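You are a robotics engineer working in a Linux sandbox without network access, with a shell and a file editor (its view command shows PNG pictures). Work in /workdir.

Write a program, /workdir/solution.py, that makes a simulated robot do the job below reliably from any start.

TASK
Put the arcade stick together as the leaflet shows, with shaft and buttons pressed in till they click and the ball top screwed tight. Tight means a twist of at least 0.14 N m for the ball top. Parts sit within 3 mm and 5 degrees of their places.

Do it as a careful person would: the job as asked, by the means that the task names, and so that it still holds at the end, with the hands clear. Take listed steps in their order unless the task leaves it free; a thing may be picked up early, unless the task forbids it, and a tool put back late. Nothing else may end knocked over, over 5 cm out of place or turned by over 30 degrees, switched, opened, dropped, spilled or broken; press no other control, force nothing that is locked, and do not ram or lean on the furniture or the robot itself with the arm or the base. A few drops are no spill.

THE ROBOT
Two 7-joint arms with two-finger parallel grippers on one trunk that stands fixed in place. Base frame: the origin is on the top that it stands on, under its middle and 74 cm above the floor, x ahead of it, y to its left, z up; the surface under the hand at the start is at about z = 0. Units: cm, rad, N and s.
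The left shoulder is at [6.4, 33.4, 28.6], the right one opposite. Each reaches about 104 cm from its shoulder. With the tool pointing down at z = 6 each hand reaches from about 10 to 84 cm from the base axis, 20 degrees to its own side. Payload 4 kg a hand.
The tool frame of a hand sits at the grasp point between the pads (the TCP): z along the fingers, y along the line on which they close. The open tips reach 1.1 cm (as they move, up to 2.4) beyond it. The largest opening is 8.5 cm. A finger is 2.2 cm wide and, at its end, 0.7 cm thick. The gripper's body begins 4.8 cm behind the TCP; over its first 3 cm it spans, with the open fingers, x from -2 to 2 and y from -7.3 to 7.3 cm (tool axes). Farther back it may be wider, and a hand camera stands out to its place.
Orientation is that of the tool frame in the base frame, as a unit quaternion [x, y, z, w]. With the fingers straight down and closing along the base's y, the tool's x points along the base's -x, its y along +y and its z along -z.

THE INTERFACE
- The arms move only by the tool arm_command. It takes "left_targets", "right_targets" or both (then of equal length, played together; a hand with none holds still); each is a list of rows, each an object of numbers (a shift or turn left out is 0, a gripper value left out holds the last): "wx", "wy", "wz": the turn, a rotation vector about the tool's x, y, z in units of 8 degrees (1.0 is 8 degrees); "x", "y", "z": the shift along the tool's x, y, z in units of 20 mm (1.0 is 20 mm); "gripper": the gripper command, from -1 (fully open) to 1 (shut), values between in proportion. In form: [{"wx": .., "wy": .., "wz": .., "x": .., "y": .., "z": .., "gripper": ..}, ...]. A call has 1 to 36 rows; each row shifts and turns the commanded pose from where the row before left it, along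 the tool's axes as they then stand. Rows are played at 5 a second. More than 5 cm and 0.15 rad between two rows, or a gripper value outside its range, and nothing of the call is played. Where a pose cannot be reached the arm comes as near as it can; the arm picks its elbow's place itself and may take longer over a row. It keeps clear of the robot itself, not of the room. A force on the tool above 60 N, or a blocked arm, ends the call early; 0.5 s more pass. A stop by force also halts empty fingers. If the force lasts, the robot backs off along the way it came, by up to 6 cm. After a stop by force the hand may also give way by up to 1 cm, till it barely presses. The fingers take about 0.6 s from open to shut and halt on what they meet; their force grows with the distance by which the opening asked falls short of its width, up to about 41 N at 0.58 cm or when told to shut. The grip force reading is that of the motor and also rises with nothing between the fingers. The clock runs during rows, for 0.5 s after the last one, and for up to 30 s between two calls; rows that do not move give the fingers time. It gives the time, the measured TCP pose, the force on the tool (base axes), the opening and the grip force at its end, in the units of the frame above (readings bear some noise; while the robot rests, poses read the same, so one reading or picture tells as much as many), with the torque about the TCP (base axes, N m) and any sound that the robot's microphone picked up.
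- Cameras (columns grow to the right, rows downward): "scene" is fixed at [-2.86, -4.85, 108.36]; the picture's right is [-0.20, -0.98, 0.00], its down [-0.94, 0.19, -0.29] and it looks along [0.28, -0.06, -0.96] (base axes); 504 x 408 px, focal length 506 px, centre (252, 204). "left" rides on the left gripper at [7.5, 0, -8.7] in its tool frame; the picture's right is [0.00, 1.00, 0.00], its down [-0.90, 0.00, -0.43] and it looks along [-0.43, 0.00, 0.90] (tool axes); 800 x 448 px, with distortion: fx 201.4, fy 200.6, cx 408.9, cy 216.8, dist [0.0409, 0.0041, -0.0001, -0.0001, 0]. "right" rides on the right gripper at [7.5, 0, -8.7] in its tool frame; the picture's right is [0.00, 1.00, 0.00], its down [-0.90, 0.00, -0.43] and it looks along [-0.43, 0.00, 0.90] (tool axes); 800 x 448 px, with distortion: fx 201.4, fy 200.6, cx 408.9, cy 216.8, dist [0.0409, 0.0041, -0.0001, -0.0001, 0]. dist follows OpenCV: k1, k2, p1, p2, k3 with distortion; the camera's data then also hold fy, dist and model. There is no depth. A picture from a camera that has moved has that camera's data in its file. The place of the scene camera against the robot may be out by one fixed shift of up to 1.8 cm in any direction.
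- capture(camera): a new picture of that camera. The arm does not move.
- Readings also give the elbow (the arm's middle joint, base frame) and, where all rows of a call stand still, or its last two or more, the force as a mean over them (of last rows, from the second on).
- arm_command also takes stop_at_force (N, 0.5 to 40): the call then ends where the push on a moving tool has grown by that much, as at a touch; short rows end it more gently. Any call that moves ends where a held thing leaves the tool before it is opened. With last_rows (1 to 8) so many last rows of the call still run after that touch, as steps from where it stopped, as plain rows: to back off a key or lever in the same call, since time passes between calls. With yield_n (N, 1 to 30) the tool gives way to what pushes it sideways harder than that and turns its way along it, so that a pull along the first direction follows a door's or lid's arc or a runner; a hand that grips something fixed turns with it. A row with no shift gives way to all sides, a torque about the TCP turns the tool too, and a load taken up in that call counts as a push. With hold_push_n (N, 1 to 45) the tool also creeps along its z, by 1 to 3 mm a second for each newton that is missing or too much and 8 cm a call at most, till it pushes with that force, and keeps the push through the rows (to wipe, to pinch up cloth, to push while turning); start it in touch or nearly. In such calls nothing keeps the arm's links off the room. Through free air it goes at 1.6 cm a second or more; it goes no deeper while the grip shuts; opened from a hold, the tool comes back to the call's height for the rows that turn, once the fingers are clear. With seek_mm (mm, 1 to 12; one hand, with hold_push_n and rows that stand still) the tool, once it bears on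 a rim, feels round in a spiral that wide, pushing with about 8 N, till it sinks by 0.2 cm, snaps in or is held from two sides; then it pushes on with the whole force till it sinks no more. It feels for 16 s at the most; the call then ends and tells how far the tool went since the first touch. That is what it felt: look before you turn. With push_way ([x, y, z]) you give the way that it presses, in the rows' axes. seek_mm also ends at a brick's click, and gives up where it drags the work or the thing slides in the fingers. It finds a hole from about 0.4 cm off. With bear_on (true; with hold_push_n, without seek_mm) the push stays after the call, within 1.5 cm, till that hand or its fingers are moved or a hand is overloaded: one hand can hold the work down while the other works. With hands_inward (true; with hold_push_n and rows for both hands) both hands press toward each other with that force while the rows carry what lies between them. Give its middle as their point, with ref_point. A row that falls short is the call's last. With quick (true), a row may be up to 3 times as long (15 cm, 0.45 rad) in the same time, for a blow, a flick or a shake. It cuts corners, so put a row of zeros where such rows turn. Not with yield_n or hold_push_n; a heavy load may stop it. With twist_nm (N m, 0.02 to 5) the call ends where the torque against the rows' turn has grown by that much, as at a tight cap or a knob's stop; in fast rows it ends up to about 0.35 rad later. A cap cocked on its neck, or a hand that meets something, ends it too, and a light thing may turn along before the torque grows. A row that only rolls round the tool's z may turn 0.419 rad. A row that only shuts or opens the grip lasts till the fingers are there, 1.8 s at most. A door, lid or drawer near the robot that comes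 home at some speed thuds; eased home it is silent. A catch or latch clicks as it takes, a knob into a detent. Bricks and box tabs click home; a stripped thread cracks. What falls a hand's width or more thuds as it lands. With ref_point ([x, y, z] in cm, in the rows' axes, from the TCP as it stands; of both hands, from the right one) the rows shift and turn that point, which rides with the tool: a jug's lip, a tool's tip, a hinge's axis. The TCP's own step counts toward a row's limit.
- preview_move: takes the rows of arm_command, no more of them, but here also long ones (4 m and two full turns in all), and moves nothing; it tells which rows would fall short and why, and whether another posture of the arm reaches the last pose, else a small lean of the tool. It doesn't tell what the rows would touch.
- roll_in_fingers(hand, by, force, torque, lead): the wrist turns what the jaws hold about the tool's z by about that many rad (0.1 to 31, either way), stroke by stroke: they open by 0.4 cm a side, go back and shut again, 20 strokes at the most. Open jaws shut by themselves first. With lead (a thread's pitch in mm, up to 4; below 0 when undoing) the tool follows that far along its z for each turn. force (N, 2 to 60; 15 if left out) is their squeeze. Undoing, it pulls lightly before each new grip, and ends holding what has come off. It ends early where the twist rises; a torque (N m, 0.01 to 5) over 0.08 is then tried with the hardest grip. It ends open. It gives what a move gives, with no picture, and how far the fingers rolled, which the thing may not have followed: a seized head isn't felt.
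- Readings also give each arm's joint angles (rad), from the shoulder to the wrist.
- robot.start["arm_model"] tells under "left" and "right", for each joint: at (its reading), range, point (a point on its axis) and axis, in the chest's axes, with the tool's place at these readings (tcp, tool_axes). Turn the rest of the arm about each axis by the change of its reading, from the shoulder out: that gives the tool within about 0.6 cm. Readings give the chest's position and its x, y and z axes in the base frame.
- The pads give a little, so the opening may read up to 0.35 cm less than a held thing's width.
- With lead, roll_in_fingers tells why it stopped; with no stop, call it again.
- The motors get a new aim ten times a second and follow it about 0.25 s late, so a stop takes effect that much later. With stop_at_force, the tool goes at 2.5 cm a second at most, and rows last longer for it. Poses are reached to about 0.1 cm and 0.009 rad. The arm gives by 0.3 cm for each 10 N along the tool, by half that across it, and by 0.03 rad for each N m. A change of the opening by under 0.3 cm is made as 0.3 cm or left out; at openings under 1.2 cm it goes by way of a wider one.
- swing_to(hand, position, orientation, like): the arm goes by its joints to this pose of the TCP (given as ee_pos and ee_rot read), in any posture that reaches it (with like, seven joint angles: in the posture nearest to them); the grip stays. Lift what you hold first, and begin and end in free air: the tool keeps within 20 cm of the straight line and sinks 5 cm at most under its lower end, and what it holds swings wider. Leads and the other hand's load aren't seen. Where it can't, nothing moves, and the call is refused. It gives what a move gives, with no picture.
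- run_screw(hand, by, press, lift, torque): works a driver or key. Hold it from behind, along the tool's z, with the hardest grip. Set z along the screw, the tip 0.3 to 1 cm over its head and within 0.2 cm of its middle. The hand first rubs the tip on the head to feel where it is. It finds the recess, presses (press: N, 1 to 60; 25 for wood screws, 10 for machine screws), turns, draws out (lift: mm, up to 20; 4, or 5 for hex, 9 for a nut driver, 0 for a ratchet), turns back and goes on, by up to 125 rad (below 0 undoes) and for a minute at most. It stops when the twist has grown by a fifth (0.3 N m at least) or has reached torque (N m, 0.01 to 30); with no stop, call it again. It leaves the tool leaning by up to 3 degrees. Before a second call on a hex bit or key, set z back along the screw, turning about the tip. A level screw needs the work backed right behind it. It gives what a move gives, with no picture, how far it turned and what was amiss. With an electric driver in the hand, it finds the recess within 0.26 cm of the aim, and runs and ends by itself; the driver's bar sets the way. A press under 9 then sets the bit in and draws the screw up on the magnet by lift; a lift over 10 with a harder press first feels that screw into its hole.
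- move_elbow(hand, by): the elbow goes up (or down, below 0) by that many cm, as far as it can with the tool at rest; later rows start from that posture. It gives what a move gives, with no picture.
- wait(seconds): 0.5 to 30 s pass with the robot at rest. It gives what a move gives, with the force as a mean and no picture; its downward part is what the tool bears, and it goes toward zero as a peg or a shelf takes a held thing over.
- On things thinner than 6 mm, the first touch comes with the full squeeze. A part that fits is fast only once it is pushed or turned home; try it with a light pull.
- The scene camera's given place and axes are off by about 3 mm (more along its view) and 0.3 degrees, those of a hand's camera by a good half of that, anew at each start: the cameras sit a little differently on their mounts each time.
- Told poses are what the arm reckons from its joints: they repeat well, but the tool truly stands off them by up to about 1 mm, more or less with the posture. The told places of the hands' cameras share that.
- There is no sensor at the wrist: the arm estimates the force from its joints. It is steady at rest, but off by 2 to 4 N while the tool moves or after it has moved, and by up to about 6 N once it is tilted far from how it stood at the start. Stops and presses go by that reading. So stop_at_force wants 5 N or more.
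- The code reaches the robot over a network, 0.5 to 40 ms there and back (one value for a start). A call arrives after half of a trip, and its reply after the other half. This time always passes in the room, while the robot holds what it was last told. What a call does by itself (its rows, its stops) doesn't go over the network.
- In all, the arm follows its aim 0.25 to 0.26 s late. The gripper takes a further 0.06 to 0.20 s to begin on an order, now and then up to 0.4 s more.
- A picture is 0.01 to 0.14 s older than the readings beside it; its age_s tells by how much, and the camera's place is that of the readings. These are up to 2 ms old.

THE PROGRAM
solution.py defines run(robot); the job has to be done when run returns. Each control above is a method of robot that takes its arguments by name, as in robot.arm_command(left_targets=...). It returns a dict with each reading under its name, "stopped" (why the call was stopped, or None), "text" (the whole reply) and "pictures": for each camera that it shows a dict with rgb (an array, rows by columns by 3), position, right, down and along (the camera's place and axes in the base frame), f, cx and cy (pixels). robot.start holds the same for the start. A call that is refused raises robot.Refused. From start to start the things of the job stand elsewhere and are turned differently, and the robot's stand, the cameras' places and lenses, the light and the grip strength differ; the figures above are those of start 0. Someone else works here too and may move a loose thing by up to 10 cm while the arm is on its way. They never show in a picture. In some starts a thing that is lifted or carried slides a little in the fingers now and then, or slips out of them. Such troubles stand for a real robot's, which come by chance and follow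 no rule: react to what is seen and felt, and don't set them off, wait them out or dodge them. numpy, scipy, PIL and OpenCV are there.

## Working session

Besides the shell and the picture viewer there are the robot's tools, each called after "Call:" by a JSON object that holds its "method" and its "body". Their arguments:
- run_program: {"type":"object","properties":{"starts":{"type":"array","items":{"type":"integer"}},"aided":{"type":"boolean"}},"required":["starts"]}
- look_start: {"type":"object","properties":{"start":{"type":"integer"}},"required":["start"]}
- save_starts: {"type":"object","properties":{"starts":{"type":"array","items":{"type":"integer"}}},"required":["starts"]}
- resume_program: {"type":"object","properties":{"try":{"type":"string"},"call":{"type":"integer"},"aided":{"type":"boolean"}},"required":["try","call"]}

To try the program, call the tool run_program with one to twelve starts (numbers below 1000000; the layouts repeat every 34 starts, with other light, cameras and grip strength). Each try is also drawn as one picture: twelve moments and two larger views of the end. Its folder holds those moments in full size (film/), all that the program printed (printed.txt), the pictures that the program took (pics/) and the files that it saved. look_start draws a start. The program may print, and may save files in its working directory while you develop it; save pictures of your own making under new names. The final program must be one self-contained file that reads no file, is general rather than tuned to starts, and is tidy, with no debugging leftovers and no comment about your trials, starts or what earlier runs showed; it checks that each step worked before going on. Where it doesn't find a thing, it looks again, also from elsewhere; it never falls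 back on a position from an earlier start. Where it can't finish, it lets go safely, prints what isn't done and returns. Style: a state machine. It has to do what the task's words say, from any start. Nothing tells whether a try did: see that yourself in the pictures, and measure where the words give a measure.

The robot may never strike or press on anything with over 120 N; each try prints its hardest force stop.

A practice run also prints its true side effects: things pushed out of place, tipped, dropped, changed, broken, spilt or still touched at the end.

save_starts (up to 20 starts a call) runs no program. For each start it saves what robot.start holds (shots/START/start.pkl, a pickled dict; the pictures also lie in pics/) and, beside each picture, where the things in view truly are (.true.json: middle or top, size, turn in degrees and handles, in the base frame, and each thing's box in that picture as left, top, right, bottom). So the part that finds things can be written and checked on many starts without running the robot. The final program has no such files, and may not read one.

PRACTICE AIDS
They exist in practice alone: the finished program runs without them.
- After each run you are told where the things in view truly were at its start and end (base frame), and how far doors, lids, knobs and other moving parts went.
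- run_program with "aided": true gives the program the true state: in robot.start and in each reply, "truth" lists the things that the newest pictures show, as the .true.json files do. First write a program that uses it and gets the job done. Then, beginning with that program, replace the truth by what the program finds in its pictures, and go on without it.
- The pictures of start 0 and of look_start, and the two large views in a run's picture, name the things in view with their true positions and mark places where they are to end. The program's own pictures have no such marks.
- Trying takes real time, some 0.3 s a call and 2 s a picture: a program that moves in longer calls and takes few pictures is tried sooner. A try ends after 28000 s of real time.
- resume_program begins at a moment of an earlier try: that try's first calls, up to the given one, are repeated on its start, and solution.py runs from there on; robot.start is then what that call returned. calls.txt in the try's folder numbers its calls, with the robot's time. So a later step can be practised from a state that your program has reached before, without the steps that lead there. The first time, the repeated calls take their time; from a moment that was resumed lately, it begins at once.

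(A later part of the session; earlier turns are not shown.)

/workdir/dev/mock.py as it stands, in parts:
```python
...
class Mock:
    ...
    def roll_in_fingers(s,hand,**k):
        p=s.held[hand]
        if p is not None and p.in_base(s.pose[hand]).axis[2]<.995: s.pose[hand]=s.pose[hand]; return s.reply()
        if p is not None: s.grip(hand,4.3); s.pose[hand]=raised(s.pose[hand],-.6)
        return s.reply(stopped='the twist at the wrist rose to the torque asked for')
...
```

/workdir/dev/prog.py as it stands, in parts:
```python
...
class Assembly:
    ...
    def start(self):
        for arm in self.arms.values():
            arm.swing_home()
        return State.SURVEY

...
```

Call:
{"method": "run_program", "body": {"starts": [114,115,116,117,118,119,120,121,122,123,124,125], "aided": false}}

```text
start 114: the program ran to its end; ended at 636 s after 357 calls; force stops 0; side effects: none; picture: runs/028_start114/film.png
truly, at the start (base frame, cm): shaft sleeve middle [25.2, 17.1, 1.9], turned -133.0 degrees; dust collar middle [41.4, 20.0, 1.6], turned -58.0 degrees; large arcade button middle [36.7, -40.2, 1.4], turned -161.0 degrees; large arcade button middle [48.8, -50.6, 1.4], turned -52.0 degrees; large arcade button middle [47.1, -40.8, 1.4], turned -150.0 degrees; large arcade button middle [28.2, -39.4, 1.4], turned 116.0 degrees; large arcade button middle [29.5, -32.9, 1.4], turned -18.0 degrees; large arcade button middle [36.0, -55.7, 1.4], turned 109.0 degrees; large arcade button middle [16.2, -48.4, 1.4], turned -148.0 degrees; large arcade button middle [35.5, -29.6, 1.4], turned 107.0 degrees; small arcade button middle [47.2, 2.8, 1.4], turned -123.0 degrees; small arcade button middle [20.4, 18.7, 1.4], turned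 -170.0 degrees; lever shaft middle [51.4, 26.6, 4.5], turned 69.0 degrees; ball top middle [31.7, 19.8, 1.7], turned -126.0 degrees; leaflet middle [62.4, -14.5, 13.3], turned -91.0 degrees; arcade stick case middle [33.5, -8.6, 2.9], turned -90.0 degrees
truly, at the end (base frame, cm): shaft sleeve middle [32.3, 0.6, 7.7], turned -145.0 degrees; dust collar middle [32.3, 0.5, 6.4], turned -59.0 degrees; large arcade button middle [29.9, -15.6, 5.2], turned -115.0 degrees; large arcade button middle [34.1, -11.5, 5.2], turned 56.0 degrees; large arcade button middle [34.1, -15.6, 5.2], turned -101.0 degrees; large arcade button middle [33.4, -19.7, 5.2], turned 161.0 degrees; large arcade button middle [28.5, -7.4, 5.2], turned -26.0 degrees; large arcade button middle [29.9, -11.5, 5.2], turned -172.0 degrees; large arcade button middle [32.7, -7.4, 5.2], turned -40.0 degrees; large arcade button middle [29.2, -19.7, 5.2], turned -133.0 degrees; small arcade button middle [40.3, -15.4, 5.2], turned -94.0 degrees; small arcade button middle [40.3, -19.4, 5.2], turned 117.0 degrees; lever shaft middle [32.3, 0.6, 7.1], turned -27.0 degrees; ball top middle [32.3, 0.6, 11.5], turned 93.0 degrees; peg board middle [46.6, 22.6, 1.3], turned -111.0 degrees; leaflet middle [62.4, -14.5, 13.3], turned -91.0 degrees
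Stopping: the ball top does not get tight
Not done: red ball top

start 115: the program ran to its end; ended at 713 s after 387 calls; force stops 0; side effects: none; picture: runs/028_start115/film.png
truly, at the start (base frame, cm): shaft sleeve middle [46.2, 3.5, 1.9], turned 18.0 degrees; dust collar middle [15.2, 17.8, 0.6], turned -173.0 degrees; large arcade button middle [10.4, -19.4, 1.4], turned -129.0 degrees; large arcade button middle [48.1, -24.7, 1.4], turned 90.0 degrees; large arcade button middle [40.4, -26.0, 1.4], turned -38.0 degrees; large arcade button middle [29.9, -25.7, 1.4], turned 104.0 degrees; large arcade button middle [48.0, -2.2, 1.4], turned -162.0 degrees; large arcade button middle [54.2, -30.5, 1.4], turned -144.0 degrees; large arcade button middle [38.2, -40.5, 1.4], turned -73.0 degrees; large arcade button middle [30.1, -35.4, 1.4], turned -14.0 degrees; small arcade button middle [16.6, 0.2, 1.4], turned -61.0 degrees; small arcade button middle [49.5, 29.3, 1.4], turned 136.0 degrees; lever shaft middle [38.0, 30.9, 4.5], turned 78.0 degrees; ball top middle [27.9, 38.7, 1.6], turned -148.0 degrees; peg board middle [33.9, 26.2, 1.3], turned -102.0 degrees; leaflet middle [62.4, -3.5, 13.3], turned -90.0 degrees
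truly, at the end (base frame, cm): shaft sleeve middle [32.2, 5.6, 7.7], turned 2.0 degrees; dust collar middle [32.2, 5.7, 6.4], turned 155.0 degrees; large arcade button middle [32.7, -2.4, 5.2], turned -100.0 degrees; large arcade button middle [29.2, -14.7, 5.2], turned 119.0 degrees; large arcade button middle [34.1, -10.6, 5.2], turned -12.0 degrees; large arcade button middle [33.4, -14.7, 5.2], turned 124.0 degrees; large arcade button middle [28.5, -2.4, 5.2], turned -179.0 degrees; large arcade button middle [29.9, -6.5, 5.2], turned 93.0 degrees; large arcade button middle [29.9, -10.6, 5.2], turned -10.0 degrees; large arcade button middle [34.1, -6.5, 5.2], turned 57.0 degrees; small arcade button middle [40.3, -10.4, 5.2], turned -41.0 degrees; small arcade button middle [40.3, -14.4, 5.2], turned 154.0 degrees; ball top middle [32.3, 5.6, 11.4], turned -114.0 degrees; peg board middle [33.9, 26.2, 1.3], turned -102.0 degrees
The arcade stick is put together.

start 116: the program ran to its end; ended at 704 s after 385 calls; force stops 0; side effects: none; picture: runs/028_start116/film.png
truly, at the start (base frame, cm): shaft sleeve middle [29.6, 12.4, 2.9], turned 159.0 degrees; dust collar middle [29.0, 23.6, 1.6], turned -13.0 degrees; large arcade button middle [33.0, -35.2, 1.4], turned 114.0 degrees; large arcade button middle [40.1, -46.8, 1.4], turned -45.0 degrees; large arcade button middle [25.7, -44.2, 1.4], turned -55.0 degrees; large arcade button middle [50.1, -46.6, 1.4], turned 143.0 degrees; large arcade button middle [44.8, -35.0, 1.4], turned 132.0 degrees; large arcade button middle [14.1, -25.5, 1.4], turned -17.0 degrees; large arcade button middle [22.1, -53.5, 1.4], turned 122.0 degrees; small arcade button middle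 [15.4, -2.9, 1.4], turned -38.0 degrees; small arcade button middle [23.9, 5.3, 1.4], turned 148.0 degrees; lever shaft middle [37.3, 22.0, 4.5], turned 90.0 degrees; ball top middle [49.0, 12.9, 1.7], turned 150.0 degrees; leaflet middle [60.6, -13.5, 13.3], turned -93.0 degrees; arcade stick case middle [33.5, -13.6, 2.9], turned -90.0 degrees; peg board middle [34.3, 16.5, 1.3], turned -90.0 degrees
truly, at the end (base frame, cm): shaft sleeve middle [32.3, -4.3, 7.7], turned 161.0 degrees; dust collar middle [32.3, -4.3, 6.4], turned -23.0 degrees; large arcade button middle [29.9, -20.5, 5.2], turned 146.0 degrees; large arcade button middle [34.1, -16.4, 5.2], turned 57.0 degrees; large arcade button middle [28.5, -12.3, 5.2], turned -41.0 degrees; large arcade button middle [33.4, -24.6, 5.2], turned 176.0 degrees; large arcade button middle [34.1, -20.5, 5.2], turned 164.0 degrees; large arcade button middle [29.9, -16.4, 5.2], turned -169.0 degrees; large arcade button middle [32.7, -12.3, 5.2], turned -57.0 degrees; large arcade button middle [29.2, -24.6, 5.2], turned -153.0 degrees; small arcade button middle [40.3, -20.3, 5.2], turned -29.0 degrees; small arcade button middle [40.3, -24.3, 5.2], turned 118.0 degrees; ball top middle [32.3, -4.3, 11.4], turned 67.0 degrees; leaflet middle [60.6, -13.5, 13.3], turned -93.0 degrees; peg board middle [34.3, 16.4, 1.3], turned -91.0 degrees; arcade stick case middle [33.5, -13.5, 2.9], turned -90.0 degrees
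The arcade stick is put together.

start 117: the program ran to its end; ended at 729 s after 431 calls; force stops 0; side effects: none; picture: runs/028_start117/film.png
truly, at the start (base frame, cm): shaft sleeve middle [20.9, 14.7, 1.9], turned -125.0 degrees; dust collar middle [50.9, 35.0, 0.6], turned -81.0 degrees; large arcade button middle [38.1, -14.1, 1.4], turned 58.0 degrees; large arcade button middle [13.6, -1.1, 1.4], turned 172.0 degrees; large arcade button middle [43.4, -35.9, 1.4], turned 100.0 degrees; large arcade button middle [33.0, -37.6, 1.4], turned 109.0 degrees; large arcade button middle [58.6, -28.8, 1.4], turned -59.0 degrees; large arcade button middle [45.7, -14.8, 1.4], turned 155.0 degrees; large arcade button middle [53.4, -22.8, 1.4], turned 83.0 degrees; large arcade button middle [11.9, -24.3, 1.4], turned 81.0 degrees; small arcade button middle [27.9, 33.0, 1.4], turned 144.0 degrees; small arcade button middle [47.3, 18.3, 1.4], turned 80.0 degrees; lever shaft middle [41.5, 40.9, 4.5], turned 90.0 degrees; ball top middle [16.8, 39.9, 1.7], turned 111.0 degrees; leaflet middle [62.4, 6.1, 13.3], turned -92.0 degrees; arcade stick case middle [33.5, 6.4, 2.9], turned -90.0 degrees
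truly, at the end (base frame, cm): shaft sleeve middle [32.2, 15.6, 7.7], turned -140.0 degrees; dust collar middle [32.2, 15.6, 6.4], turned -110.0 degrees; large arcade button middle [32.6, 7.6, 5.2], turned 71.0 degrees; large arcade button middle [29.2, -4.7, 5.2], turned 139.0 degrees; large arcade button middle [34.1, -0.6, 5.2], turned 161.0 degrees; large arcade button middle [33.4, -4.7, 5.2], turned 169.0 degrees; large arcade button middle [28.4, 7.6, 5.2], turned 43.0 degrees; large arcade button middle [29.9, 3.5, 5.2], turned 143.0 degrees; large arcade button middle [29.9, -0.6, 5.2], turned 128.0 degrees; large arcade button middle [34.1, 3.5, 5.2], turned 123.0 degrees; small arcade button middle [40.3, -0.3, 5.2], turned 103.0 degrees; small arcade button middle [40.3, -4.3, 5.2], turned 27.0 degrees; ball top middle [32.2, 15.6, 11.4], turned -13.0 degrees; peg board middle [38.5, 35.4, 1.3], turned -90.0 degrees
The arcade stick is put together.

start 118: the program ran to its end; ended at 695 s after 372 calls; force stops 0; side effects: none; picture: runs/028_start118/film.png
truly, at the start (base frame, cm): shaft sleeve middle [29.3, 14.3, 1.9], turned 128.0 degrees; dust collar middle [49.4, 23.6, 0.6], turned 96.0 degrees; large arcade button middle [33.1, -36.7, 1.4], turned 69.0 degrees; large arcade button middle [25.6, -44.3, 1.4], turned 107.0 degrees; large arcade button middle [51.5, -39.8, 1.4], turned -91.0 degrees; large arcade button middle [7.0, -19.5, 1.4], turned 179.0 degrees; large arcade button middle [17.8, -22.1, 1.4], turned -1.0 degrees; large arcade button middle [15.2, -57.3, 1.4], turned -162.0 degrees; large arcade button middle [29.8, -55.6, 1.4], turned -93.0 degrees; large arcade button middle [52.0, -54.7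, 1.4], turned 42.0 degrees; small arcade button middle [38.5, 30.1, 1.4], turned 8.0 degrees; small arcade button middle [20.0, 8.7, 1.4], turned 165.0 degrees; lever shaft middle [40.8, 19.4, 4.5], turned 94.0 degrees; ball top middle [19.1, 15.4, 1.7], turned 100.0 degrees; leaflet middle [56.7, -5.7, 13.3], turned -89.0 degrees; arcade stick case middle [33.5, -13.6, 2.9], turned -90.0 degrees
truly, at the end (base frame, cm): shaft sleeve middle [32.3, -4.4, 7.7], turned 124.0 degrees; dust collar middle [32.2, -4.3, 6.4], turned 52.0 degrees; large arcade button middle [32.7, -12.4, 5.2], turned 109.0 degrees; large arcade button middle [29.2, -24.7, 5.2], turned 75.0 degrees; large arcade button middle [34.1, -20.6, 5.2], turned -62.0 degrees; large arcade button middle [33.4, -24.7, 5.2], turned -115.0 degrees; large arcade button middle [28.5, -12.4, 5.2], turned 10.0 degrees; large arcade button middle [29.9, -16.5, 5.2], turned -26.0 degrees; large arcade button middle [29.9, -20.6, 5.2], turned -11.0 degrees; large arcade button middle [34.1, -16.5, 5.2], turned 126.0 degrees; small arcade button middle [40.3, -20.4, 5.2], turned -36.0 degrees; small arcade button middle [40.3, -24.4, 5.2], turned 95.0 degrees; lever shaft middle [32.3, -4.4, 7.1], turned -14.0 degrees; ball top middle [32.3, -4.4, 11.4], turned -66.0 degrees; arcade stick case middle [33.5, -13.6, 2.9], turned -90.0 degrees; peg board middle [38.2, 13.7, 1.3], turned -86.0 degrees
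The arcade stick is put together.

start 119: the program ran to its end; ended at 826 s after 463 calls; force stops 0; side effects: none; picture: runs/028_start119/film.png
truly, at the start (base frame, cm): shaft sleeve middle [38.9, -18.3, 1.9], turned 53.0 degrees; dust collar middle [15.4, 9.3, 1.4], turned -130.0 degrees; large arcade button middle [35.7, -34.6, 1.4], turned -110.0 degrees; large arcade button middle [30.7, -44.6, 1.4], turned -111.0 degrees; large arcade button middle [38.6, -58.6, 1.4], turned 177.0 degrees; large arcade button middle [-0.9, -42.5, 1.4], turned 71.0 degrees; large arcade button middle [23.7, -35.5, 1.4], turned 51.0 degrees; large arcade button middle [14.0, -37.7, 1.4], turned -179.0 degrees; large arcade button middle [6.7, -21.9, 1.4], turned -54.0 degrees; large arcade button middle [41.9, -51.3, 1.4], turned -30.0 degrees; small arcade button middle [32.2, 8.2, 1.4], turned 145.0 degrees; small arcade button middle [11.7, 23.5, 1.4], turned 54.0 degrees; lever shaft middle [23.7, 20.9, 4.5], turned 93.0 degrees; ball top middle [35.0, 14.9, 1.7], turned -171.0 degrees; leaflet middle [51.9, -19.8, 13.3], turned -91.0 degrees; arcade stick case middle [23.5, -13.6, 2.9], turned -90.0 degrees
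truly, at the end (base frame, cm): shaft sleeve middle [22.3, -4.4, 7.7], turned 37.0 degrees; dust collar middle [22.2, -4.3, 6.4], turned -112.0 degrees; large arcade button middle [22.7, -12.4, 5.2], turned -48.0 degrees; large arcade button middle [19.2, -24.7, 5.2], turned -57.0 degrees; large arcade button middle [18.5, -12.4, 5.2], turned -155.0 degrees; large arcade button middle [19.9, -16.5, 5.2], turned -79.0 degrees; large arcade button middle [24.1, -20.6, 5.2], turned 153.0 degrees; large arcade button middle [23.4, -24.7, 5.2], turned -107.0 degrees; large arcade button middle [19.9, -20.6, 5.2], turned -102.0 degrees; large arcade button middle [24.1, -16.5, 5.2], turned -5.0 degrees; small arcade button middle [30.3, -20.4, 5.2], turned 116.0 degrees; small arcade button middle [30.3, -24.4, 5.2], turned 27.0 degrees; ball top middle [22.3, -4.4, 11.4], turned 137.0 degrees; leaflet middle [51.9, -19.8, 13.3], turned -91.0 degrees
The arcade stick is put together.

start 120: the program ran to its end; ended at 681 s after 352 calls; force stops 0; side effects: none; picture: runs/028_start120/film.png
truly, at the start (base frame, cm): shaft sleeve middle [29.3, 6.4, 1.9], turned 114.0 degrees; dust collar middle [29.1, 28.8, 0.6], turned 71.0 degrees; large arcade button middle [32.8, -48.8, 1.4], turned -139.0 degrees; large arcade button middle [32.5, -36.2, 1.4], turned 67.0 degrees; large arcade button middle [47.2, -51.7, 1.4], turned -121.0 degrees; large arcade button middle [18.0, -20.0, 1.4], turned 128.0 degrees; large arcade button middle [23.0, -41.2, 1.4], turned 52.0 degrees; large arcade button middle [38.6, -34.6, 1.4], turned 164.0 degrees; large arcade button middle [16.0, -10.9, 1.4], turned 147.0 degrees; large arcade button middle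 [60.0, -41.1, 1.4], turned 122.0 degrees; small arcade button middle [19.4, 18.9, 1.4], turned -48.0 degrees; small arcade button middle [21.5, 8.2, 1.4], turned 113.0 degrees; lever shaft middle [44.9, 20.5, 4.5], turned 88.0 degrees; ball top middle [47.4, -15.6, 1.7], turned -98.0 degrees; leaflet middle [62.4, -13.6, 13.3], turned -90.0 degrees; arcade stick case middle [33.5, -13.6, 2.9], turned -90.0 degrees
truly, at the end (base frame, cm): shaft sleeve middle [32.4, -4.4, 7.7], turned 100.0 degrees; dust collar middle [32.4, -4.5, 6.4], turned 28.0 degrees; large arcade button middle [32.7, -12.4, 5.2], turned -62.0 degrees; large arcade button middle [34.1, -16.5, 5.2], turned 98.0 degrees; large arcade button middle [28.5, -12.4, 5.2], turned -155.0 degrees; large arcade button middle [29.9, -16.5, 5.2], turned 153.0 degrees; large arcade button middle [34.1, -20.6, 5.2], turned 131.0 degrees; large arcade button middle [33.4, -24.7, 5.2], turned 178.0 degrees; large arcade button middle [29.9, -20.6, 5.2], turned 161.0 degrees; large arcade button middle [29.2, -24.7, 5.2], turned 153.0 degrees; small arcade button middle [40.3, -20.4, 5.2], turned -109.0 degrees; small arcade button middle [40.3, -24.4, 5.2], turned 49.0 degrees; ball top middle [32.3, -4.4, 11.4], turned -74.0 degrees; leaflet middle [62.4, -13.6, 13.3], turned -90.0 degrees; peg board middle [41.7, 15.1, 1.3], turned -92.0 degrees; arcade stick case middle [33.5, -13.6, 2.9], turned -90.0 degrees
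The arcade stick is put together.

start 121: the program ran to its end; ended at 620 s after 475 calls; force stops 0; side effects: none; picture: runs/028_start121/film.png
truly, at the start (base frame, cm): shaft sleeve middle [47.4, -6.6, 1.9], turned -6.0 degrees; dust collar middle [31.1, 31.3, 0.6], turned 126.0 degrees; large arcade button middle [31.1, -40.7, 1.4], turned -80.0 degrees; large arcade button middle [42.0, -41.5, 1.4], turned -180.0 degrees; large arcade button middle [16.8, -56.2, 1.4], turned -72.0 degrees; large arcade button middle [20.9, -38.1, 1.4], turned 17.0 degrees; large arcade button middle [14.9, -22.6, 1.4], turned 146.0 degrees; large arcade button middle [46.1, -59.4, 1.4], turned 64.0 degrees; large arcade button middle [47.2, -35.4, 1.4], turned -172.0 degrees; large arcade button middle [31.4, -52.5, 1.4], turned -166.0 degrees; small arcade button middle [21.9, 4.7, 1.4], turned -94.0 degrees; small arcade button middle [18.5, 19.6, 1.4], turned 122.0 degrees; lever shaft middle [43.5, 20.4, 4.5], turned 95.0 degrees; ball top middle [30.7, 11.1, 1.7], turned 84.0 degrees; leaflet middle [62.5, -11.3, 13.3], turned -92.0 degrees; peg board middle [41.0, 14.7, 1.3], turned -85.0 degrees
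truly, at the end (base frame, cm): shaft sleeve middle [47.4, -6.6, 1.9], turned -6.0 degrees; dust collar middle [31.1, 31.3, 0.6], turned 126.0 degrees; large arcade button middle [29.9, -20.6, 5.2], turned -63.0 degrees; large arcade button middle [34.1, -16.5, 5.2], turned -131.0 degrees; large arcade button middle [28.5, -12.4, 5.2], turned 86.0 degrees; large arcade button middle [33.4, -24.7, 5.2], turned 86.0 degrees; large arcade button middle [34.1, -20.6, 5.2], turned 132.0 degrees; large arcade button middle [29.9, -16.5, 5.2], turned 41.0 degrees; large arcade button middle [32.7, -12.4, 5.2], turned -132.0 degrees; large arcade button middle [29.2, -24.7, 5.2], turned -108.0 degrees; small arcade button middle [40.3, -20.4, 5.2], turned -139.0 degrees; small arcade button middle [40.3, -24.4, 5.2], turned 64.0 degrees; lever shaft middle [43.5, 20.4, 4.5], turned 95.0 degrees; ball top middle [30.7, 11.1, 1.7], turned 84.0 degrees; leaflet middle [62.5, -11.3, 13.3], turned -92.0 degrees; peg board middle [41.0, 14.7, 1.3], turned -85.0 degrees
Stopping: too many tries to survey
Not done: metal shaft, black sleeve, black dust collar, red ball top

start 122: the program ran to its end; ended at 671 s after 382 calls; force stops 0; side effects: none; picture: runs/028_start122/film.png
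truly, at the start (base frame, cm): dust collar middle [17.1, 36.1, 0.6], turned -101.0 degrees; large arcade button middle [37.3, -35.3, 1.4], turned -71.0 degrees; large arcade button middle [10.9, -22.8, 1.4], turned 53.0 degrees; large arcade button middle [28.1, -15.8, 1.4], turned 119.0 degrees; large arcade button middle [47.4, 4.0, 1.4], turned -69.0 degrees; large arcade button middle [15.9, -3.2, 1.4], turned 125.0 degrees; large arcade button middle [45.2, -14.2, 1.4], turned 14.0 degrees; large arcade button middle [15.4, 6.3, 1.4], turned -55.0 degrees; large arcade button middle [17.7, -14.1, 1.4], turned 6.0 degrees; small arcade button middle [51.0, 34.5, 1.4], turned -31.0 degrees; small arcade button middle [48.6, 20.8, 1.4], turned 123.0 degrees; lever shaft middle [41.0, 40.2, 4.5], turned 87.0 degrees; ball top middle [29.6, 54.4, 1.7], turned 99.0 degrees; leaflet middle [62.4, 6.4, 13.3], turned -90.0 degrees; arcade stick case middle [33.5, 6.4, 2.9], turned -90.0 degrees; peg board middle [37.7, 34.9, 1.3], turned -93.0 degrees
truly, at the end (base frame, cm): shaft sleeve middle [32.2, 15.6, 7.7], turned 15.0 degrees; dust collar middle [32.3, 15.6, 6.4], turned 170.0 degrees; large arcade button middle [29.9, -0.6, 5.2], turned -12.0 degrees; large arcade button middle [34.1, 3.5, 5.2], turned 78.0 degrees; large arcade button middle [28.5, 7.6, 5.2], turned 42.0 degrees; large arcade button middle [29.9, 3.5, 5.2], turned -57.0 degrees; large arcade button middle [34.1, -0.6, 5.2], turned 94.0 degrees; large arcade button middle [33.4, -4.7, 5.2], turned 35.0 degrees; large arcade button middle [32.7, 7.6, 5.2], turned -27.0 degrees; large arcade button middle [29.2, -4.7, 5.2], turned 19.0 degrees; small arcade button middle [40.3, -0.4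, 5.2], turned -69.0 degrees; small arcade button middle [40.3, -4.4, 5.2], turned 178.0 degrees; ball top middle [32.3, 15.6, 11.4], turned -49.0 degrees; peg board middle [37.8, 34.9, 1.3], turned -93.0 degrees
The arcade stick is put together.

start 123: the program ran to its end; ended at 687 s after 385 calls; force stops 0; side effects: none; picture: runs/028_start123/film.png
truly, at the start (base frame, cm): shaft sleeve middle [25.7, 36.4, 1.9], turned 97.0 degrees; dust collar middle [55.4, 42.6, 0.6], turned -8.0 degrees; large arcade button middle [43.1, -27.7, 1.4], turned -9.0 degrees; large arcade button middle [34.3, -28.4, 1.4], turned -86.0 degrees; large arcade button middle [41.5, -15.6, 1.4], turned -125.0 degrees; large arcade button middle [21.4, -38.7, 1.4], turned 84.0 degrees; large arcade button middle [39.5, -36.7, 1.4], turned 61.0 degrees; large arcade button middle [47.6, -4.5, 1.4], turned 87.0 degrees; large arcade button middle [19.6, -14.9, 1.4], turned -33.0 degrees; large arcade button middle [21.4, -30.7, 1.4], turned -146.0 degrees; small arcade button middle [16.6, 14.6, 1.4], turned 4.0 degrees; small arcade button middle [25.8, 44.5, 1.4], turned -25.0 degrees; lever shaft middle [41.0, 38.3, 4.5], turned 76.0 degrees; ball top middle [34.6, 41.7, 2.7], turned -115.0 degrees; arcade stick case middle [33.5, 6.4, 2.9], turned -90.0 degrees; leaflet middle [62.3, 1.9, 13.3], turned -93.0 degrees
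truly, at the end (base frame, cm): shaft sleeve middle [32.3, 15.6, 7.7], turned 49.0 degrees; dust collar middle [32.3, 15.6, 6.4], turned -61.0 degrees; large arcade button middle [29.9, -0.6, 5.2], turned 33.0 degrees; large arcade button middle [29.2, -4.7, 5.2], turned -39.0 degrees; large arcade button middle [28.5, 7.6, 5.2], turned 174.0 degrees; large arcade button middle [33.4, -4.7, 5.2], turned 146.0 degrees; large arcade button middle [34.1, -0.6, 5.2], turned 123.0 degrees; large arcade button middle [29.9, 3.5, 5.2], turned 42.0 degrees; large arcade button middle [32.7, 7.6, 5.2], turned -2.0 degrees; large arcade button middle [34.1, 3.5, 5.2], turned -73.0 degrees; small arcade button middle [40.3, -0.4, 5.2], turned 13.0 degrees; small arcade button middle [40.3, -4.4, 5.2], turned -131.0 degrees; ball top middle [32.3, 15.6, 11.4], turned 123.0 degrees; peg board middle [36.7, 33.7, 1.3], turned -104.0 degrees
The arcade stick is put together.

start 124: the program ran to its end; ended at 730 s after 407 calls; force stops 0; side effects: none; picture: runs/028_start124/film.png
truly, at the start (base frame, cm): shaft sleeve middle [5.5, 22.5, 1.9], turned -2.0 degrees; dust collar middle [37.8, -0.7, 0.6], turned 68.0 degrees; large arcade button middle [12.9, -50.4, 1.4], turned -131.0 degrees; large arcade button middle [28.5, -23.5, 1.4], turned -116.0 degrees; large arcade button middle [19.1, -30.8, 1.4], turned -116.0 degrees; large arcade button middle [32.2, -32.1, 1.4], turned -131.0 degrees; large arcade button middle [25.6, -38.3, 1.4], turned 33.0 degrees; large arcade button middle [-2.6, -24.6, 1.4], turned -42.0 degrees; large arcade button middle [35.5, -22.4, 1.4], turned -113.0 degrees; large arcade button middle [41.8, -31.7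, 1.4], turned -81.0 degrees; small arcade button middle [8.6, -3.9, 1.4], turned -15.0 degrees; small arcade button middle [38.9, 18.5, 1.4], turned -173.0 degrees; lever shaft middle [30.8, 31.4, 4.5], turned 99.0 degrees; ball top middle [-0.9, 19.8, 1.7], turned -79.0 degrees; leaflet middle [52.4, -3.6, 13.3], turned -90.0 degrees; peg board middle [28.7, 25.4, 1.3], turned -81.0 degrees
truly, at the end (base frame, cm): shaft sleeve middle [22.3, 5.6, 7.7], turned 30.0 degrees; dust collar middle [22.3, 5.7, 6.4], turned 86.0 degrees; large arcade button middle [22.7, -2.4, 5.2], turned -12.0 degrees; large arcade button middle [19.2, -14.7, 5.2], turned -116.0 degrees; large arcade button middle [18.5, -2.4, 5.2], turned -131.0 degrees; large arcade button middle [23.4, -14.7, 5.2], turned -88.0 degrees; large arcade button middle [24.1, -10.6, 5.2], turned 91.0 degrees; large arcade button middle [19.9, -6.5, 5.2], turned -148.0 degrees; large arcade button middle [19.9, -10.6, 5.2], turned -64.0 degrees; large arcade button middle [24.1, -6.5, 5.2], turned -12.0 degrees; small arcade button middle [30.3, -10.4, 5.2], turned 6.0 degrees; small arcade button middle [30.3, -14.4, 5.2], turned 127.0 degrees; ball top middle [22.3, 5.6, 11.4], turned -85.0 degrees; peg board middle [28.7, 25.3, 1.3], turned -80.0 degrees
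The arcade stick is put together.

start 125: the program ran to its end; ended at 710 s after 395 calls; force stops 0; side effects: none; picture: runs/028_start125/film.png
truly, at the start (base frame, cm): shaft sleeve middle [33.5, 36.0, 0.7], turned 3.0 degrees; dust collar middle [57.7, 28.3, 0.6], turned 32.0 degrees; large arcade button middle [7.8, -21.6, 1.4], turned 165.0 degrees; large arcade button middle [15.4, -15.9, 1.4], turned -123.0 degrees; large arcade button middle [39.5, -42.5, 1.4], turned -91.0 degrees; large arcade button middle [32.2, -23.5, 1.4], turned -56.0 degrees; large arcade button middle [39.0, -26.4, 1.4], turned -107.0 degrees; large arcade button middle [55.9, -31.1, 1.4], turned -131.0 degrees; large arcade button middle [19.0, -44.0, 1.4], turned -82.0 degrees; large arcade button middle [25.0, -22.7, 1.4], turned 32.0 degrees; small arcade button middle [29.1, 20.7, 1.4], turned -19.0 degrees; small arcade button middle [11.3, 5.2, 1.4], turned 102.0 degrees; lever shaft middle [41.5, 30.9, 4.5], turned 90.0 degrees; ball top middle [23.5, 20.5, 1.7], turned -63.0 degrees; peg board middle [38.5, 25.4, 1.3], turned -90.0 degrees; leaflet middle [59.9, -4.1, 13.3], turned -93.0 degrees
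truly, at the end (base frame, cm): shaft sleeve middle [32.3, 5.6, 7.7], turned 99.0 degrees; dust collar middle [32.3, 5.6, 6.4], turned -11.0 degrees; large arcade button middle [32.7, -2.4, 5.2], turned 136.0 degrees; large arcade button middle [34.1, -6.5, 5.2], turned -34.0 degrees; large arcade button middle [34.1, -10.6, 5.2], turned -91.0 degrees; large arcade button middle [33.4, -14.7, 5.2], turned -41.0 degrees; large arcade button middle [28.5, -2.4, 5.2], turned -11.0 degrees; large arcade button middle [29.9, -6.5, 5.2], turned -86.0 degrees; large arcade button middle [29.9, -10.6, 5.2], turned -63.0 degrees; large arcade button middle [29.2, -14.7, 5.2], turned -11.0 degrees; small arcade button middle [40.3, -10.4, 5.2], turned -56.0 degrees; small arcade button middle [40.3, -14.4, 5.2], turned 43.0 degrees; lever shaft middle [32.3, 5.6, 7.1], turned -20.0 degrees; ball top middle [32.3, 5.6, 11.4], turned 140.0 degrees; peg board middle [38.5, 25.4, 1.3], turned -90.0 degrees
The arcade stick is put together.
```

```bash
cd /workdir/runs/028_start114; ls; cat printed.txt; wc -l calls.txt; tail -n 45 calls.txt | cut -c1-260
```

```text
calls.txt
film
film.png
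pics
printed.txt
solution.py
Stopping: the ball top does not get tight
Not done: red ball top
357 calls.txt
313 406.1 s arm_command
314 408.0 s arm_command
315 409.6 s arm_command
316 409.7 s preview_move
317 412.4 s arm_command
318 412.4 s capture
319 413.4 s arm_command
320 414.7 s arm_command
321 419.6 s arm_command
322 420.5 s arm_command
323 421.4 s arm_command
324 423.0 s arm_command
325 423.0 s capture
326 423.9 s preview_move
327 426.2 s arm_command
328 426.2 s capture
329 426.8 s preview_move
330 428.7 s arm_command
331 428.7 s capture
332 430.0 s arm_command
333 432.5 s arm_command
334 433.4 s arm_command
335 433.4 s preview_move
336 437.4 s arm_command
337 437.4 s capture
338 438.3 s arm_command
339 439.6 s arm_command
340 441.0 s arm_command
341 444.3 s arm_command
342 445.2 s arm_command
343 446.8 s arm_command
344 447.5 s arm_command
345 513.0 s roll_in_fingers
346 572.7 s roll_in_fingers
347 604.1 s roll_in_fingers
348 621.1 s roll_in_fingers
349 623.4 s roll_in_fingers
350 625.4 s roll_in_fingers
351 627.4 s roll_in_fingers
352 629.4 s roll_in_fingers
353 630.7 s arm_command
354 631.8 s arm_command
355 631.8 s capture
356 631.9 s preview_move
357 635.5 s arm_command
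```

```bash
cd /workdir/runs/028_start121; ls; cat printed.txt; wc -l calls.txt; sed -n 215,330p calls.txt | cut -c1-150; ls pics | tail -n 5
```

```text
calls.txt
film
film.png
pics
printed.txt
solution.py
Stopping: too many tries to survey
Not done: metal shaft, black sleeve, black dust collar, red ball top
475 calls.txt
215 276.2 s arm_command
216 277.0 s preview_move
217 280.5 s arm_command
218 280.5 s capture
219 281.2 s preview_move
220 282.8 s arm_command
221 282.8 s capture
222 284.5 s arm_command
223 286.6 s arm_command
224 288.2 s arm_command
225 288.3 s preview_move
226 290.6 s arm_command
227 292.7 s wait
228 295.4 s arm_command
229 295.4 s preview_move
230 297.8 s arm_command
231 299.2 s move_elbow
232 299.2 s capture
233 299.2 s preview_move
234 301.9 s arm_command
235 302.0 s capture
236 302.0 s preview_move
237 304.9 s arm_command
238 305.0 s capture
239 305.7 s preview_move
240 308.8 s arm_command
241 311.3 s arm_command
242 311.4 s capture
243 311.4 s capture
244 314.3 s arm_command
245 314.3 s capture
246 314.4 s capture
247 317.1 s arm_command
248 317.1 s capture
249 317.1 s capture
250 319.7 s arm_command
251 319.7 s capture
252 319.8 s capture
253 322.4 s arm_command
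254 328.9 s swing_to
255 331.9 s preview_move
256 333.8 s arm_command
257 333.9 s capture
258 334.5 s preview_move
259 336.2 s arm_command
260 336.2 s capture
261 336.8 s preview_move
262 340.4 s arm_command
263 340.4 s capture
264 341.0 s preview_move
265 344.1 s arm_command
266 344.2 s capture
267 345.5 s arm_command
268 348.0 s arm_command
269 349.6 s arm_command
270 349.7 s preview_move
271 356.9 s arm_command
272 358.8 s arm_command
273 359.9 s arm_command
274 361.0 s arm_command
275 361.2 s preview_move
276 365.0 s arm_command
277 365.0 s capture
278 365.5 s preview_move
279 367.2 s arm_command
280 367.2 s capture
281 368.6 s arm_command
282 371.2 s arm_command
283 372.8 s arm_command
284 372.9 s preview_move
285 377.8 s arm_command
286 380.0 s arm_command
287 380.9 s arm_command
288 382.0 s arm_command
289 382.6 s preview_move
290 385.9 s arm_command
291 386.0 s capture
292 386.6 s preview_move
293 388.1 s arm_command
294 388.1 s capture
295 389.4 s arm_command
296 391.4 s arm_command
297 392.9 s arm_command
298 392.9 s preview_move
299 396.9 s arm_command
300 396.9 s capture
301 397.9 s arm_command
302 399.6 s arm_command
303 401.3 s arm_command
304 402.2 s arm_command
305 403.4 s arm_command
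306 404.8 s arm_command
307 406.5 s arm_command
308 407.8 s arm_command
309 409.0 s arm_command
310 409.4 s preview_move
311 411.7 s arm_command
312 411.7 s capture
313 412.2 s preview_move
314 413.8 s arm_command
315 413.8 s capture
316 415.0 s arm_command
317 416.9 s arm_command
318 418.5 s arm_command
319 418.6 s preview_move
320 421.1 s arm_command
321 421.1 s capture
322 422.1 s arm_command
323 423.8 s arm_command
324 425.5 s arm_command
325 426.5 s arm_command
326 427.6 s arm_command
327 429.0 s arm_command
328 430.7 s arm_command
329 432.1 s arm_command
330 433.4 s arm_command
514_right.png
517_right.json
517_right.png
520_right.json
520_right.png
```

```bash
cd /workdir; cat dev/wrap.py; cat > solution.py <<'EOF'
def run(robot):
    import numpy as np
    hand = "left" if robot.start["left_finger_gap"] < 4 and robot.start["left_ee_pos"][2] < 20 else "right"
    print(hand, robot.start["text"])
    for k in range(9):
        r = robot.roll_in_fingers(hand=hand, by=20, force=20, torque=0.35, lead=1.0)
        print(k, "STOPPED:", r["stopped"])
        print("\n".join(l for l in r["text"].splitlines() if not l.startswith(("right" if hand == "left" else "left")) and "chest" not in l and "elbow" not in l))
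EOF
```

```text
# ---- development wrapper
import pickle, time, traceback, base64, io
np.set_printoptions(precision=2, suppress=True, linewidth=200)
RESUME = None
SEED = 0
STOP_AFTER = 99
SKIP_TO = 0
DROP = 0
LATE = 0.5
class Proxy:
    def __init__(s, robot):
        s.r = robot; s.start = robot.start; s.Refused = robot.Refused; s.n = 0; s.log = open('log.txt', 'w', buffering=1)
        s.dropped = []; s.rng = np.random.default_rng(int(abs(sum(robot.start['left_ee_pos'])) * 1000) + SEED); s.truth = robot.start.get('truth'); s.metas = []; s.A = None; s.state = ''; s.clock = robot.start.get('clock', 0)
    def say(s, *a): print(*a, file=s.log)
    def __getattr__(s, name):
        def f(**k):
            if name == 'arm_command' and DROP and s.state in ('CARRY', 'SET_DOWN') and s.A.arm.load is not None and len(k) == 1 and len(s.dropped) < 8:
                rows = list(k.values())[0]; step = len(s.A.scene.fitted)
                if 8 < len(rows) < 32 and s.dropped.count(step) < 1 and s.rng.random() < DROP:
                    at = len(rows) - int(s.rng.integers(1, 6)) if s.rng.random() < LATE else int(s.rng.integers(2, len(rows) - 1))
                    del rows[at + 2:]; rows += [{'x': 0.0} for _ in range(5)]; rows[at]['gripper'] = float(1 - (s.A.arm.gap + 0.9) / 4.25); rows[at + 3]['gripper'] = 1.0
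                    s.dropped.append(step); s.say('  INJECT row %d of %d' % (at, len(rows) - 5))
            try: r = getattr(s.r, name)(**k)
            except s.Refused as e: s.say('  REFUSED', name, e); raise
            s.n += 1
            if name == 'preview_move':
                if 'every row' not in r['text']: s.say('  %d preview n%d' % (s.n, len(list(k.values())[0])), r['text'][:200])
                return r
            if r.get('truth') is not None and name == 'capture': s.truth = r['truth']
            if name == 'capture':
                arm = s.A.arms[k['camera']]; p = r['pictures'][k['camera']]
                s.metas.append(dict(n=s.n, state=s.state, hand=arm.hand, tool=tuple(arm.pose), gap=arm.gap, mount=arm.mount.copy(), truth=r.get('truth'),
                    cam={a: b for a, b in p.items() if a != 'rgb'}, load=pk(arm.load), part=pk(s.A.part), fitted=len(s.A.scene.fitted), case=s.A.scene.case and tuple(s.A.scene.case), ground=arm.ground,
                    board=s.A.scene.board and tuple(s.A.scene.board)))
                s.say('  %d capture %s' % (s.n, arm.hand)); return r
            s.clock = r.get('clock', s.clock)
            hs = [h for h in ('left', 'right') if h + '_targets' in k or k.get('hand') == h] or [s.A.arm.hand]
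            ex = [x for x in r['text'].split('\n') if x and not x.startswith(('stops so far', 'left_', 'right_', 'chest', 'clock', 'left joints', 'right joints', 'truth'))]
            o = {a: b for a, b in k.items() if not a.endswith('targets') and a not in ('hand', 'position', 'orientation', 'like', 'push_way')}
            for h in hs:
                R = Rotation.from_quat(r[h + '_ee_rot']).as_matrix(); y, p = np.degrees(yaw_pitch(R))
                s.say('  %d %.1f %s %s n%d p%s y%.1f/%.1f/%.1f F%s g%.2f q%s' % (s.n, s.clock, name[:4], h[0], len(k.get(h + '_targets', ())), np.array(r[h + '_ee_pos']), y, p, np.degrees(R[2, 1]),
                      np.round(r[h + '_contact_force']).astype(int), r[h + '_finger_gap'], np.round(r[h + '_joint angles'], 1)), o or '', ' | '.join(ex)[:330])
            return r
        return f
def pk(p): return None if p is None else (p.shape.name, p.colour, p.foot.copy(), p.axis.copy(), float(p.score), p.sure)
SH = {s.name: s for s in (LARGE, SMALL, SHAFT, SLEEVE, COLLAR, BALL)}
def unpk(t): return None if t is None else Part(SH.get(t[0], LARGE), *t[1:])
def snapshot(A, state):
    sc = A.scene
    return dict(state=state.name, case=sc.case and tuple(sc.case), leaflet=sc.leaflet and tuple(sc.leaflet), board=sc.board and tuple(sc.board), table=sc.table, parts=[pk(p) for p in sc.parts], fitted=len(sc.fitted),
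        arms={h: (a.mount, a.calibrated, a.ground, pk(a.load), tuple(a.aim)) for h, a in A.arms.items()}, hand=A.arm.hand, part=pk(A.part), part_i=sc.parts.index(A.part) if A.part in sc.parts else None,
        grip=A.grip and (A.grip.cost, A.grip.hand, tuple(A.grip.pose), A.grip.opening, pk(A.grip.part)), aim_at=A.aim_at and tuple(A.aim_at))
def restore(A, d):
    sc = A.scene
    sc.case, sc.leaflet, sc.board = (d[k] and Frame(*d[k]) for k in ('case', 'leaflet', 'board')); sc.table = d['table']; sc.parts = [unpk(p) for p in d['parts']]; sc.fitted = list(STEPS[:d['fitted']])
    for h, (m, c, g, l, aim) in d['arms'].items(): a = A.arms[h]; a.mount, a.calibrated, a.ground, a.load, a.aim = m, c, g, unpk(l), Pose(*aim)
    A.arm = A.arms[d['hand']]; A.part = sc.parts[d['part_i']] if d['part_i'] is not None else unpk(d['part'])
    A.grip = d['grip'] and Grip(d['grip'][0], d['grip'][1], Pose(*d['grip'][2]), d['grip'][3], unpk(d['grip'][4])); A.aim_at = d['aim_at'] and Pose(*d['aim_at'])
    return State[d['state']]
def near_truth(px, part):
    T = [t for t in px.truth or () if part.shape.name.split()[-1] in t['name'] or np.linalg.norm(np.subtract(t['centre'], part.middle)) < 1.5]
    if not T: return ''
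    t = min(T, key=lambda t: np.linalg.norm(np.subtract(t['centre'], part.middle)))
    return '~ %s err%s tilt %s' % (t['name'], part.middle - t['centre'], t['tilt'])
def show(p): return '%s %s mid%s ax%s s%.2f' % (p.colour, p.shape.name, p.middle, p.axis, p.score)
def run(robot):
    px = Proxy(robot); A = px.A = Assembly(px); state = State.START; snaps = {}; t0 = time.time(); trail = []
    if RESUME: d = pickle.loads(base64.b64decode(RESUME)); state = restore(A, d); px.n = d['n']
    if SKIP_TO: Scene.shapes = lambda s, c: list(dict.fromkeys(t.shape for t in STEPS if t.colour == c))
    G = globals(); pe = panel_edges; G['panel_edges'] = lambda fitted: pe(fitted[SKIP_TO:])
    def spy(name, fmt):
        f = G[name]
        def g(*a, **k):
            t = time.process_time(); r = f(*a, **k); m = fmt(r, a, k)
            if m: px.say('    %s: %s (%.2fs)' % (name, m, time.process_time() - t))
            return r
        G[name] = g
    def case_err(c):
        T = [t for t in px.truth or () if 'case' in t['name']]
        return '%s %.2f' % (np.array(c[:2]), np.degrees(c[2])) + (' true %s %s' % (T[0]['centre'][:2], T[0]['yaw']) if T else '')
    spy('identify', lambda r, a, k: k.get('thorough', True) and show(r) + near_truth(px, r))
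    spy('strays_in_view', lambda r, a, k: str([(s.middle.round(1).tolist(), round(float(s.area), 1)) for s in r]) if r else '')
    spy('find_shaft', lambda r, a, k: show(r) + near_truth(px, r))
    spy('find_load', lambda r, a, k: 'foot %s->%s slant %.1f->%.1f s%.2f %s' % (a[1].foot, r.foot, np.degrees(slant(a[1].axis)), np.degrees(slant(r.axis)), r.score, near_truth(px, r.in_base(a[0].tool))))
    spy('refine', lambda r, a, k: a[3] is SEATED and 'seated s%.2f dz %.2f %s' % (r.score, r.foot[2] - a[1].foot[2], near_truth(px, r)))
    spy('fit_case', lambda r, a, k: '%s met %.2f %s' % (case_err(r[0]), r[2], '' if r[1] is None else np.r_[r[1][:3], np.degrees(r[1][3:])]))
    try:
        while state is not State.DONE and len(A.scene.fitted) < STOP_AFTER:
            px.state = state.name; snaps[px.n] = dict(snapshot(A, state), n=px.n); k = len(A.scene.fitted)
            px.say('%s step %d call %d t=%.0f' % (state.name, k, px.n, px.clock))
            if state.name in ('RECOVER', 'SET_DOWN', 'GIVE_UP', 'SURVEY', 'SEEK', 'LOST') or A.visits[state] >= 1 + A.visits[State.SET_DOWN]: trail.append('%d%s' % (k, state.name[:3].lower()))
            old = state; state = A.enter(state)
            if old is State.SURVEY and len(A.scene.fitted) < SKIP_TO: A.scene.fitted = list(STEPS[:SKIP_TO])
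            if old is State.SURVEY: px.say('    parts:', '; '.join('%s %s %s %.1f' % (p.colour, p.shape.name, p.middle[:2].round(), p.score) for p in A.scene.parts))
            if old.name in ('CHOOSE', 'INSPECT', 'AIM') and A.grip and state.name in ('INSPECT', 'AIM', 'GRASP'): px.say('    grip %s cost %.1f p%s yp%s open %.1f' % (A.grip.hand, A.grip.cost, A.grip.pose.p, np.degrees(yaw_pitch(A.grip.pose.R)).round(), A.grip.opening))
            if old is State.ALIGN: px.say('    aim', A.aim_at.p)
    except Exception: tb = traceback.format_exc(); px.say(tb); print(tb[-200:])
    print('fitted', len(A.scene.fitted), 'sim %.0f real %.0f' % (px.clock, time.time() - t0), ' '.join(trail)[:300])
    pickle.dump((px.metas, snaps), open('meta.pkl', 'wb'))
```

Call:
{"method": "resume_program", "body": {"try": "028_start114", "call": 344}}

```text
start 114: the program ran to its end; ended at 615 s after 9 calls; force stops 0; side effects: stick ball is still touched; picture: runs/029_start114/film.png
truly, at the start (base frame, cm): shaft sleeve middle [25.2, 17.1, 1.9], turned -133.0 degrees; dust collar middle [41.4, 20.0, 1.6], turned -58.0 degrees; large arcade button middle [36.7, -40.2, 1.4], turned -161.0 degrees; large arcade button middle [48.8, -50.6, 1.4], turned -52.0 degrees; large arcade button middle [47.1, -40.8, 1.4], turned -150.0 degrees; large arcade button middle [28.2, -39.4, 1.4], turned 116.0 degrees; large arcade button middle [29.5, -32.9, 1.4], turned -18.0 degrees; large arcade button middle [36.0, -55.7, 1.4], turned 109.0 degrees; large arcade button middle [16.2, -48.4, 1.4], turned -148.0 degrees; large arcade button middle [35.5, -29.6, 1.4], turned 107.0 degrees; small arcade button middle [47.2, 2.8, 1.4], turned -123.0 degrees; small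 arcade button middle [20.4, 18.7, 1.4], turned -170.0 degrees; lever shaft middle [51.4, 26.6, 4.5], turned 69.0 degrees; ball top middle [31.7, 19.8, 1.7], turned -126.0 degrees; leaflet middle [62.4, -14.5, 13.3], turned -91.0 degrees; arcade stick case middle [33.5, -8.6, 2.9], turned -90.0 degrees
truly, at the end (base frame, cm): shaft sleeve middle [32.3, 0.6, 7.7], turned -145.0 degrees; dust collar middle [32.3, 0.5, 6.4], turned -59.0 degrees; large arcade button middle [29.9, -15.6, 5.2], turned -115.0 degrees; large arcade button middle [34.1, -11.5, 5.2], turned 56.0 degrees; large arcade button middle [34.1, -15.6, 5.2], turned -101.0 degrees; large arcade button middle [33.4, -19.7, 5.2], turned 161.0 degrees; large arcade button middle [28.5, -7.4, 5.2], turned -26.0 degrees; large arcade button middle [29.9, -11.5, 5.2], turned -172.0 degrees; large arcade button middle [32.7, -7.4, 5.2], turned -40.0 degrees; large arcade button middle [29.2, -19.7, 5.2], turned -133.0 degrees; small arcade button middle [40.3, -15.4, 5.2], turned -94.0 degrees; small arcade button middle [40.3, -19.4, 5.2], turned 117.0 degrees; lever shaft middle [32.3, 0.6, 7.1], turned -26.0 degrees; ball top middle [32.3, 0.6, 11.5], turned 95.0 degrees; arcade stick case middle [33.5, -8.6, 2.9], turned -90.0 degrees; peg board middle [46.6, 22.6, 1.3], turned -111.0 degrees
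t_wrist_torque: [-0.1, -0.03, -0.02]
right_finger_gap: 0.0
right_gripper_force: 29.4
right_joint angles: [0.997, 0.445, 0.145, 1.824, -0.091, 0.869, -0.452]
fingers rolled: 0.0
strokes: 0
stopped: the jaws are shut, and hold nothing
4 STOPPED: the jaws are shut, and hold nothing
clock: 607.0
right_ee_pos: [32.5, 0.38, 15.49]
right_ee_rot: [0.984, 0.177, 0.002, -0.006]
right_contact_force: [-0.3, 1.0, -0.2]
right_mean force: [-0.23, 0.98, -0.21]
right_wrist_torque: [-0.11, -0.05, -0.02]
right_finger_gap: 0.0
right_gripper_force: 29.9
right_joint angles: [0.997, 0.445, 0.145, 1.824, -0.091, 0.869, -0.452]
fingers rolled: 0.0
strokes: 0
stopped: the jaws are shut, and hold nothing
5 STOPPED: the jaws are shut, and hold nothing
clock: 609.0
right_ee_pos: [32.5, 0.38, 15.49]
right_ee_rot: [0.984, 0.177, 0.002, -0.006]
right_contact_force: [-0.3, 1.0, -0.1]
right_mean force: [-0.27, 0.99, -0.2]
right_wrist_torque: [-0.11, -0.05, -0.03]
right_finger_gap: 0.0
right_gripper_force: 30.2
right_joint angles: [0.997, 0.445, 0.145, 1.824, -0.091, 0.869, -0.452]
fingers rolled: 0.0
strokes: 0
stopped: the jaws are shut, and hold nothing
6 STOPPED: the jaws are shut, and hold nothing
clock: 611.0
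right_ee_pos: [32.5, 0.38, 15.49]
right_ee_rot: [0.984, 0.177, 0.002, -0.006]
right_contact_force: [-0.3, 1.0, -0.2]
right_mean force: [-0.28, 0.99, -0.2]
right_wrist_torque: [-0.12, -0.05, -0.02]
right_finger_gap: 0.0
right_gripper_force: 29.6
right_joint angles: [0.997, 0.445, 0.145, 1.824, -0.091, 0.869, -0.452]
fingers rolled: 0.0
strokes: 0
stopped: the jaws are shut, and hold nothing
7 STOPPED: the jaws are shut, and hold nothing
clock: 613.0
right_ee_pos: [32.5, 0.38, 15.49]
right_ee_rot: [0.984, 0.177, 0.002, -0.006]
right_contact_force: [-0.3, 1.0, -0.2]
right_mean force: [-0.29, 1.0, -0.21]
right_wrist_torque: [-0.12, -0.05, -0.02]
right_finger_gap: 0.0
right_gripper_force: 29.6
right_joint angles: [0.997, 0.445, 0.145, 1.824, -0.091, 0.869, -0.452]
fingers rolled: 0.0
strokes: 0
stopped: the jaws are shut, and hold nothing
8 STOPPED: the jaws are shut, and hold nothing
clock: 615.0
right_ee_pos: [32.5, 0.38, 15.49]
right_ee_rot: [0.984, 0.177, 0.002, -0.006]
right_contact_force: [-0.3, 0.9, -0.2]
right_mean force: [-0.28, 0.99, -0.22]
right_wrist_torque: [-0.11, -0.03, -0.01]
right_finger_gap: 0.0
right_gripper_force: 30.1
right_joint angles: [0.997, 0.445, 0.145, 1.824, -0.091, 0.869, -0.452]
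fingers rolled: 0.0
strokes: 0
stopped: the jaws are shut, and hold nothing
```

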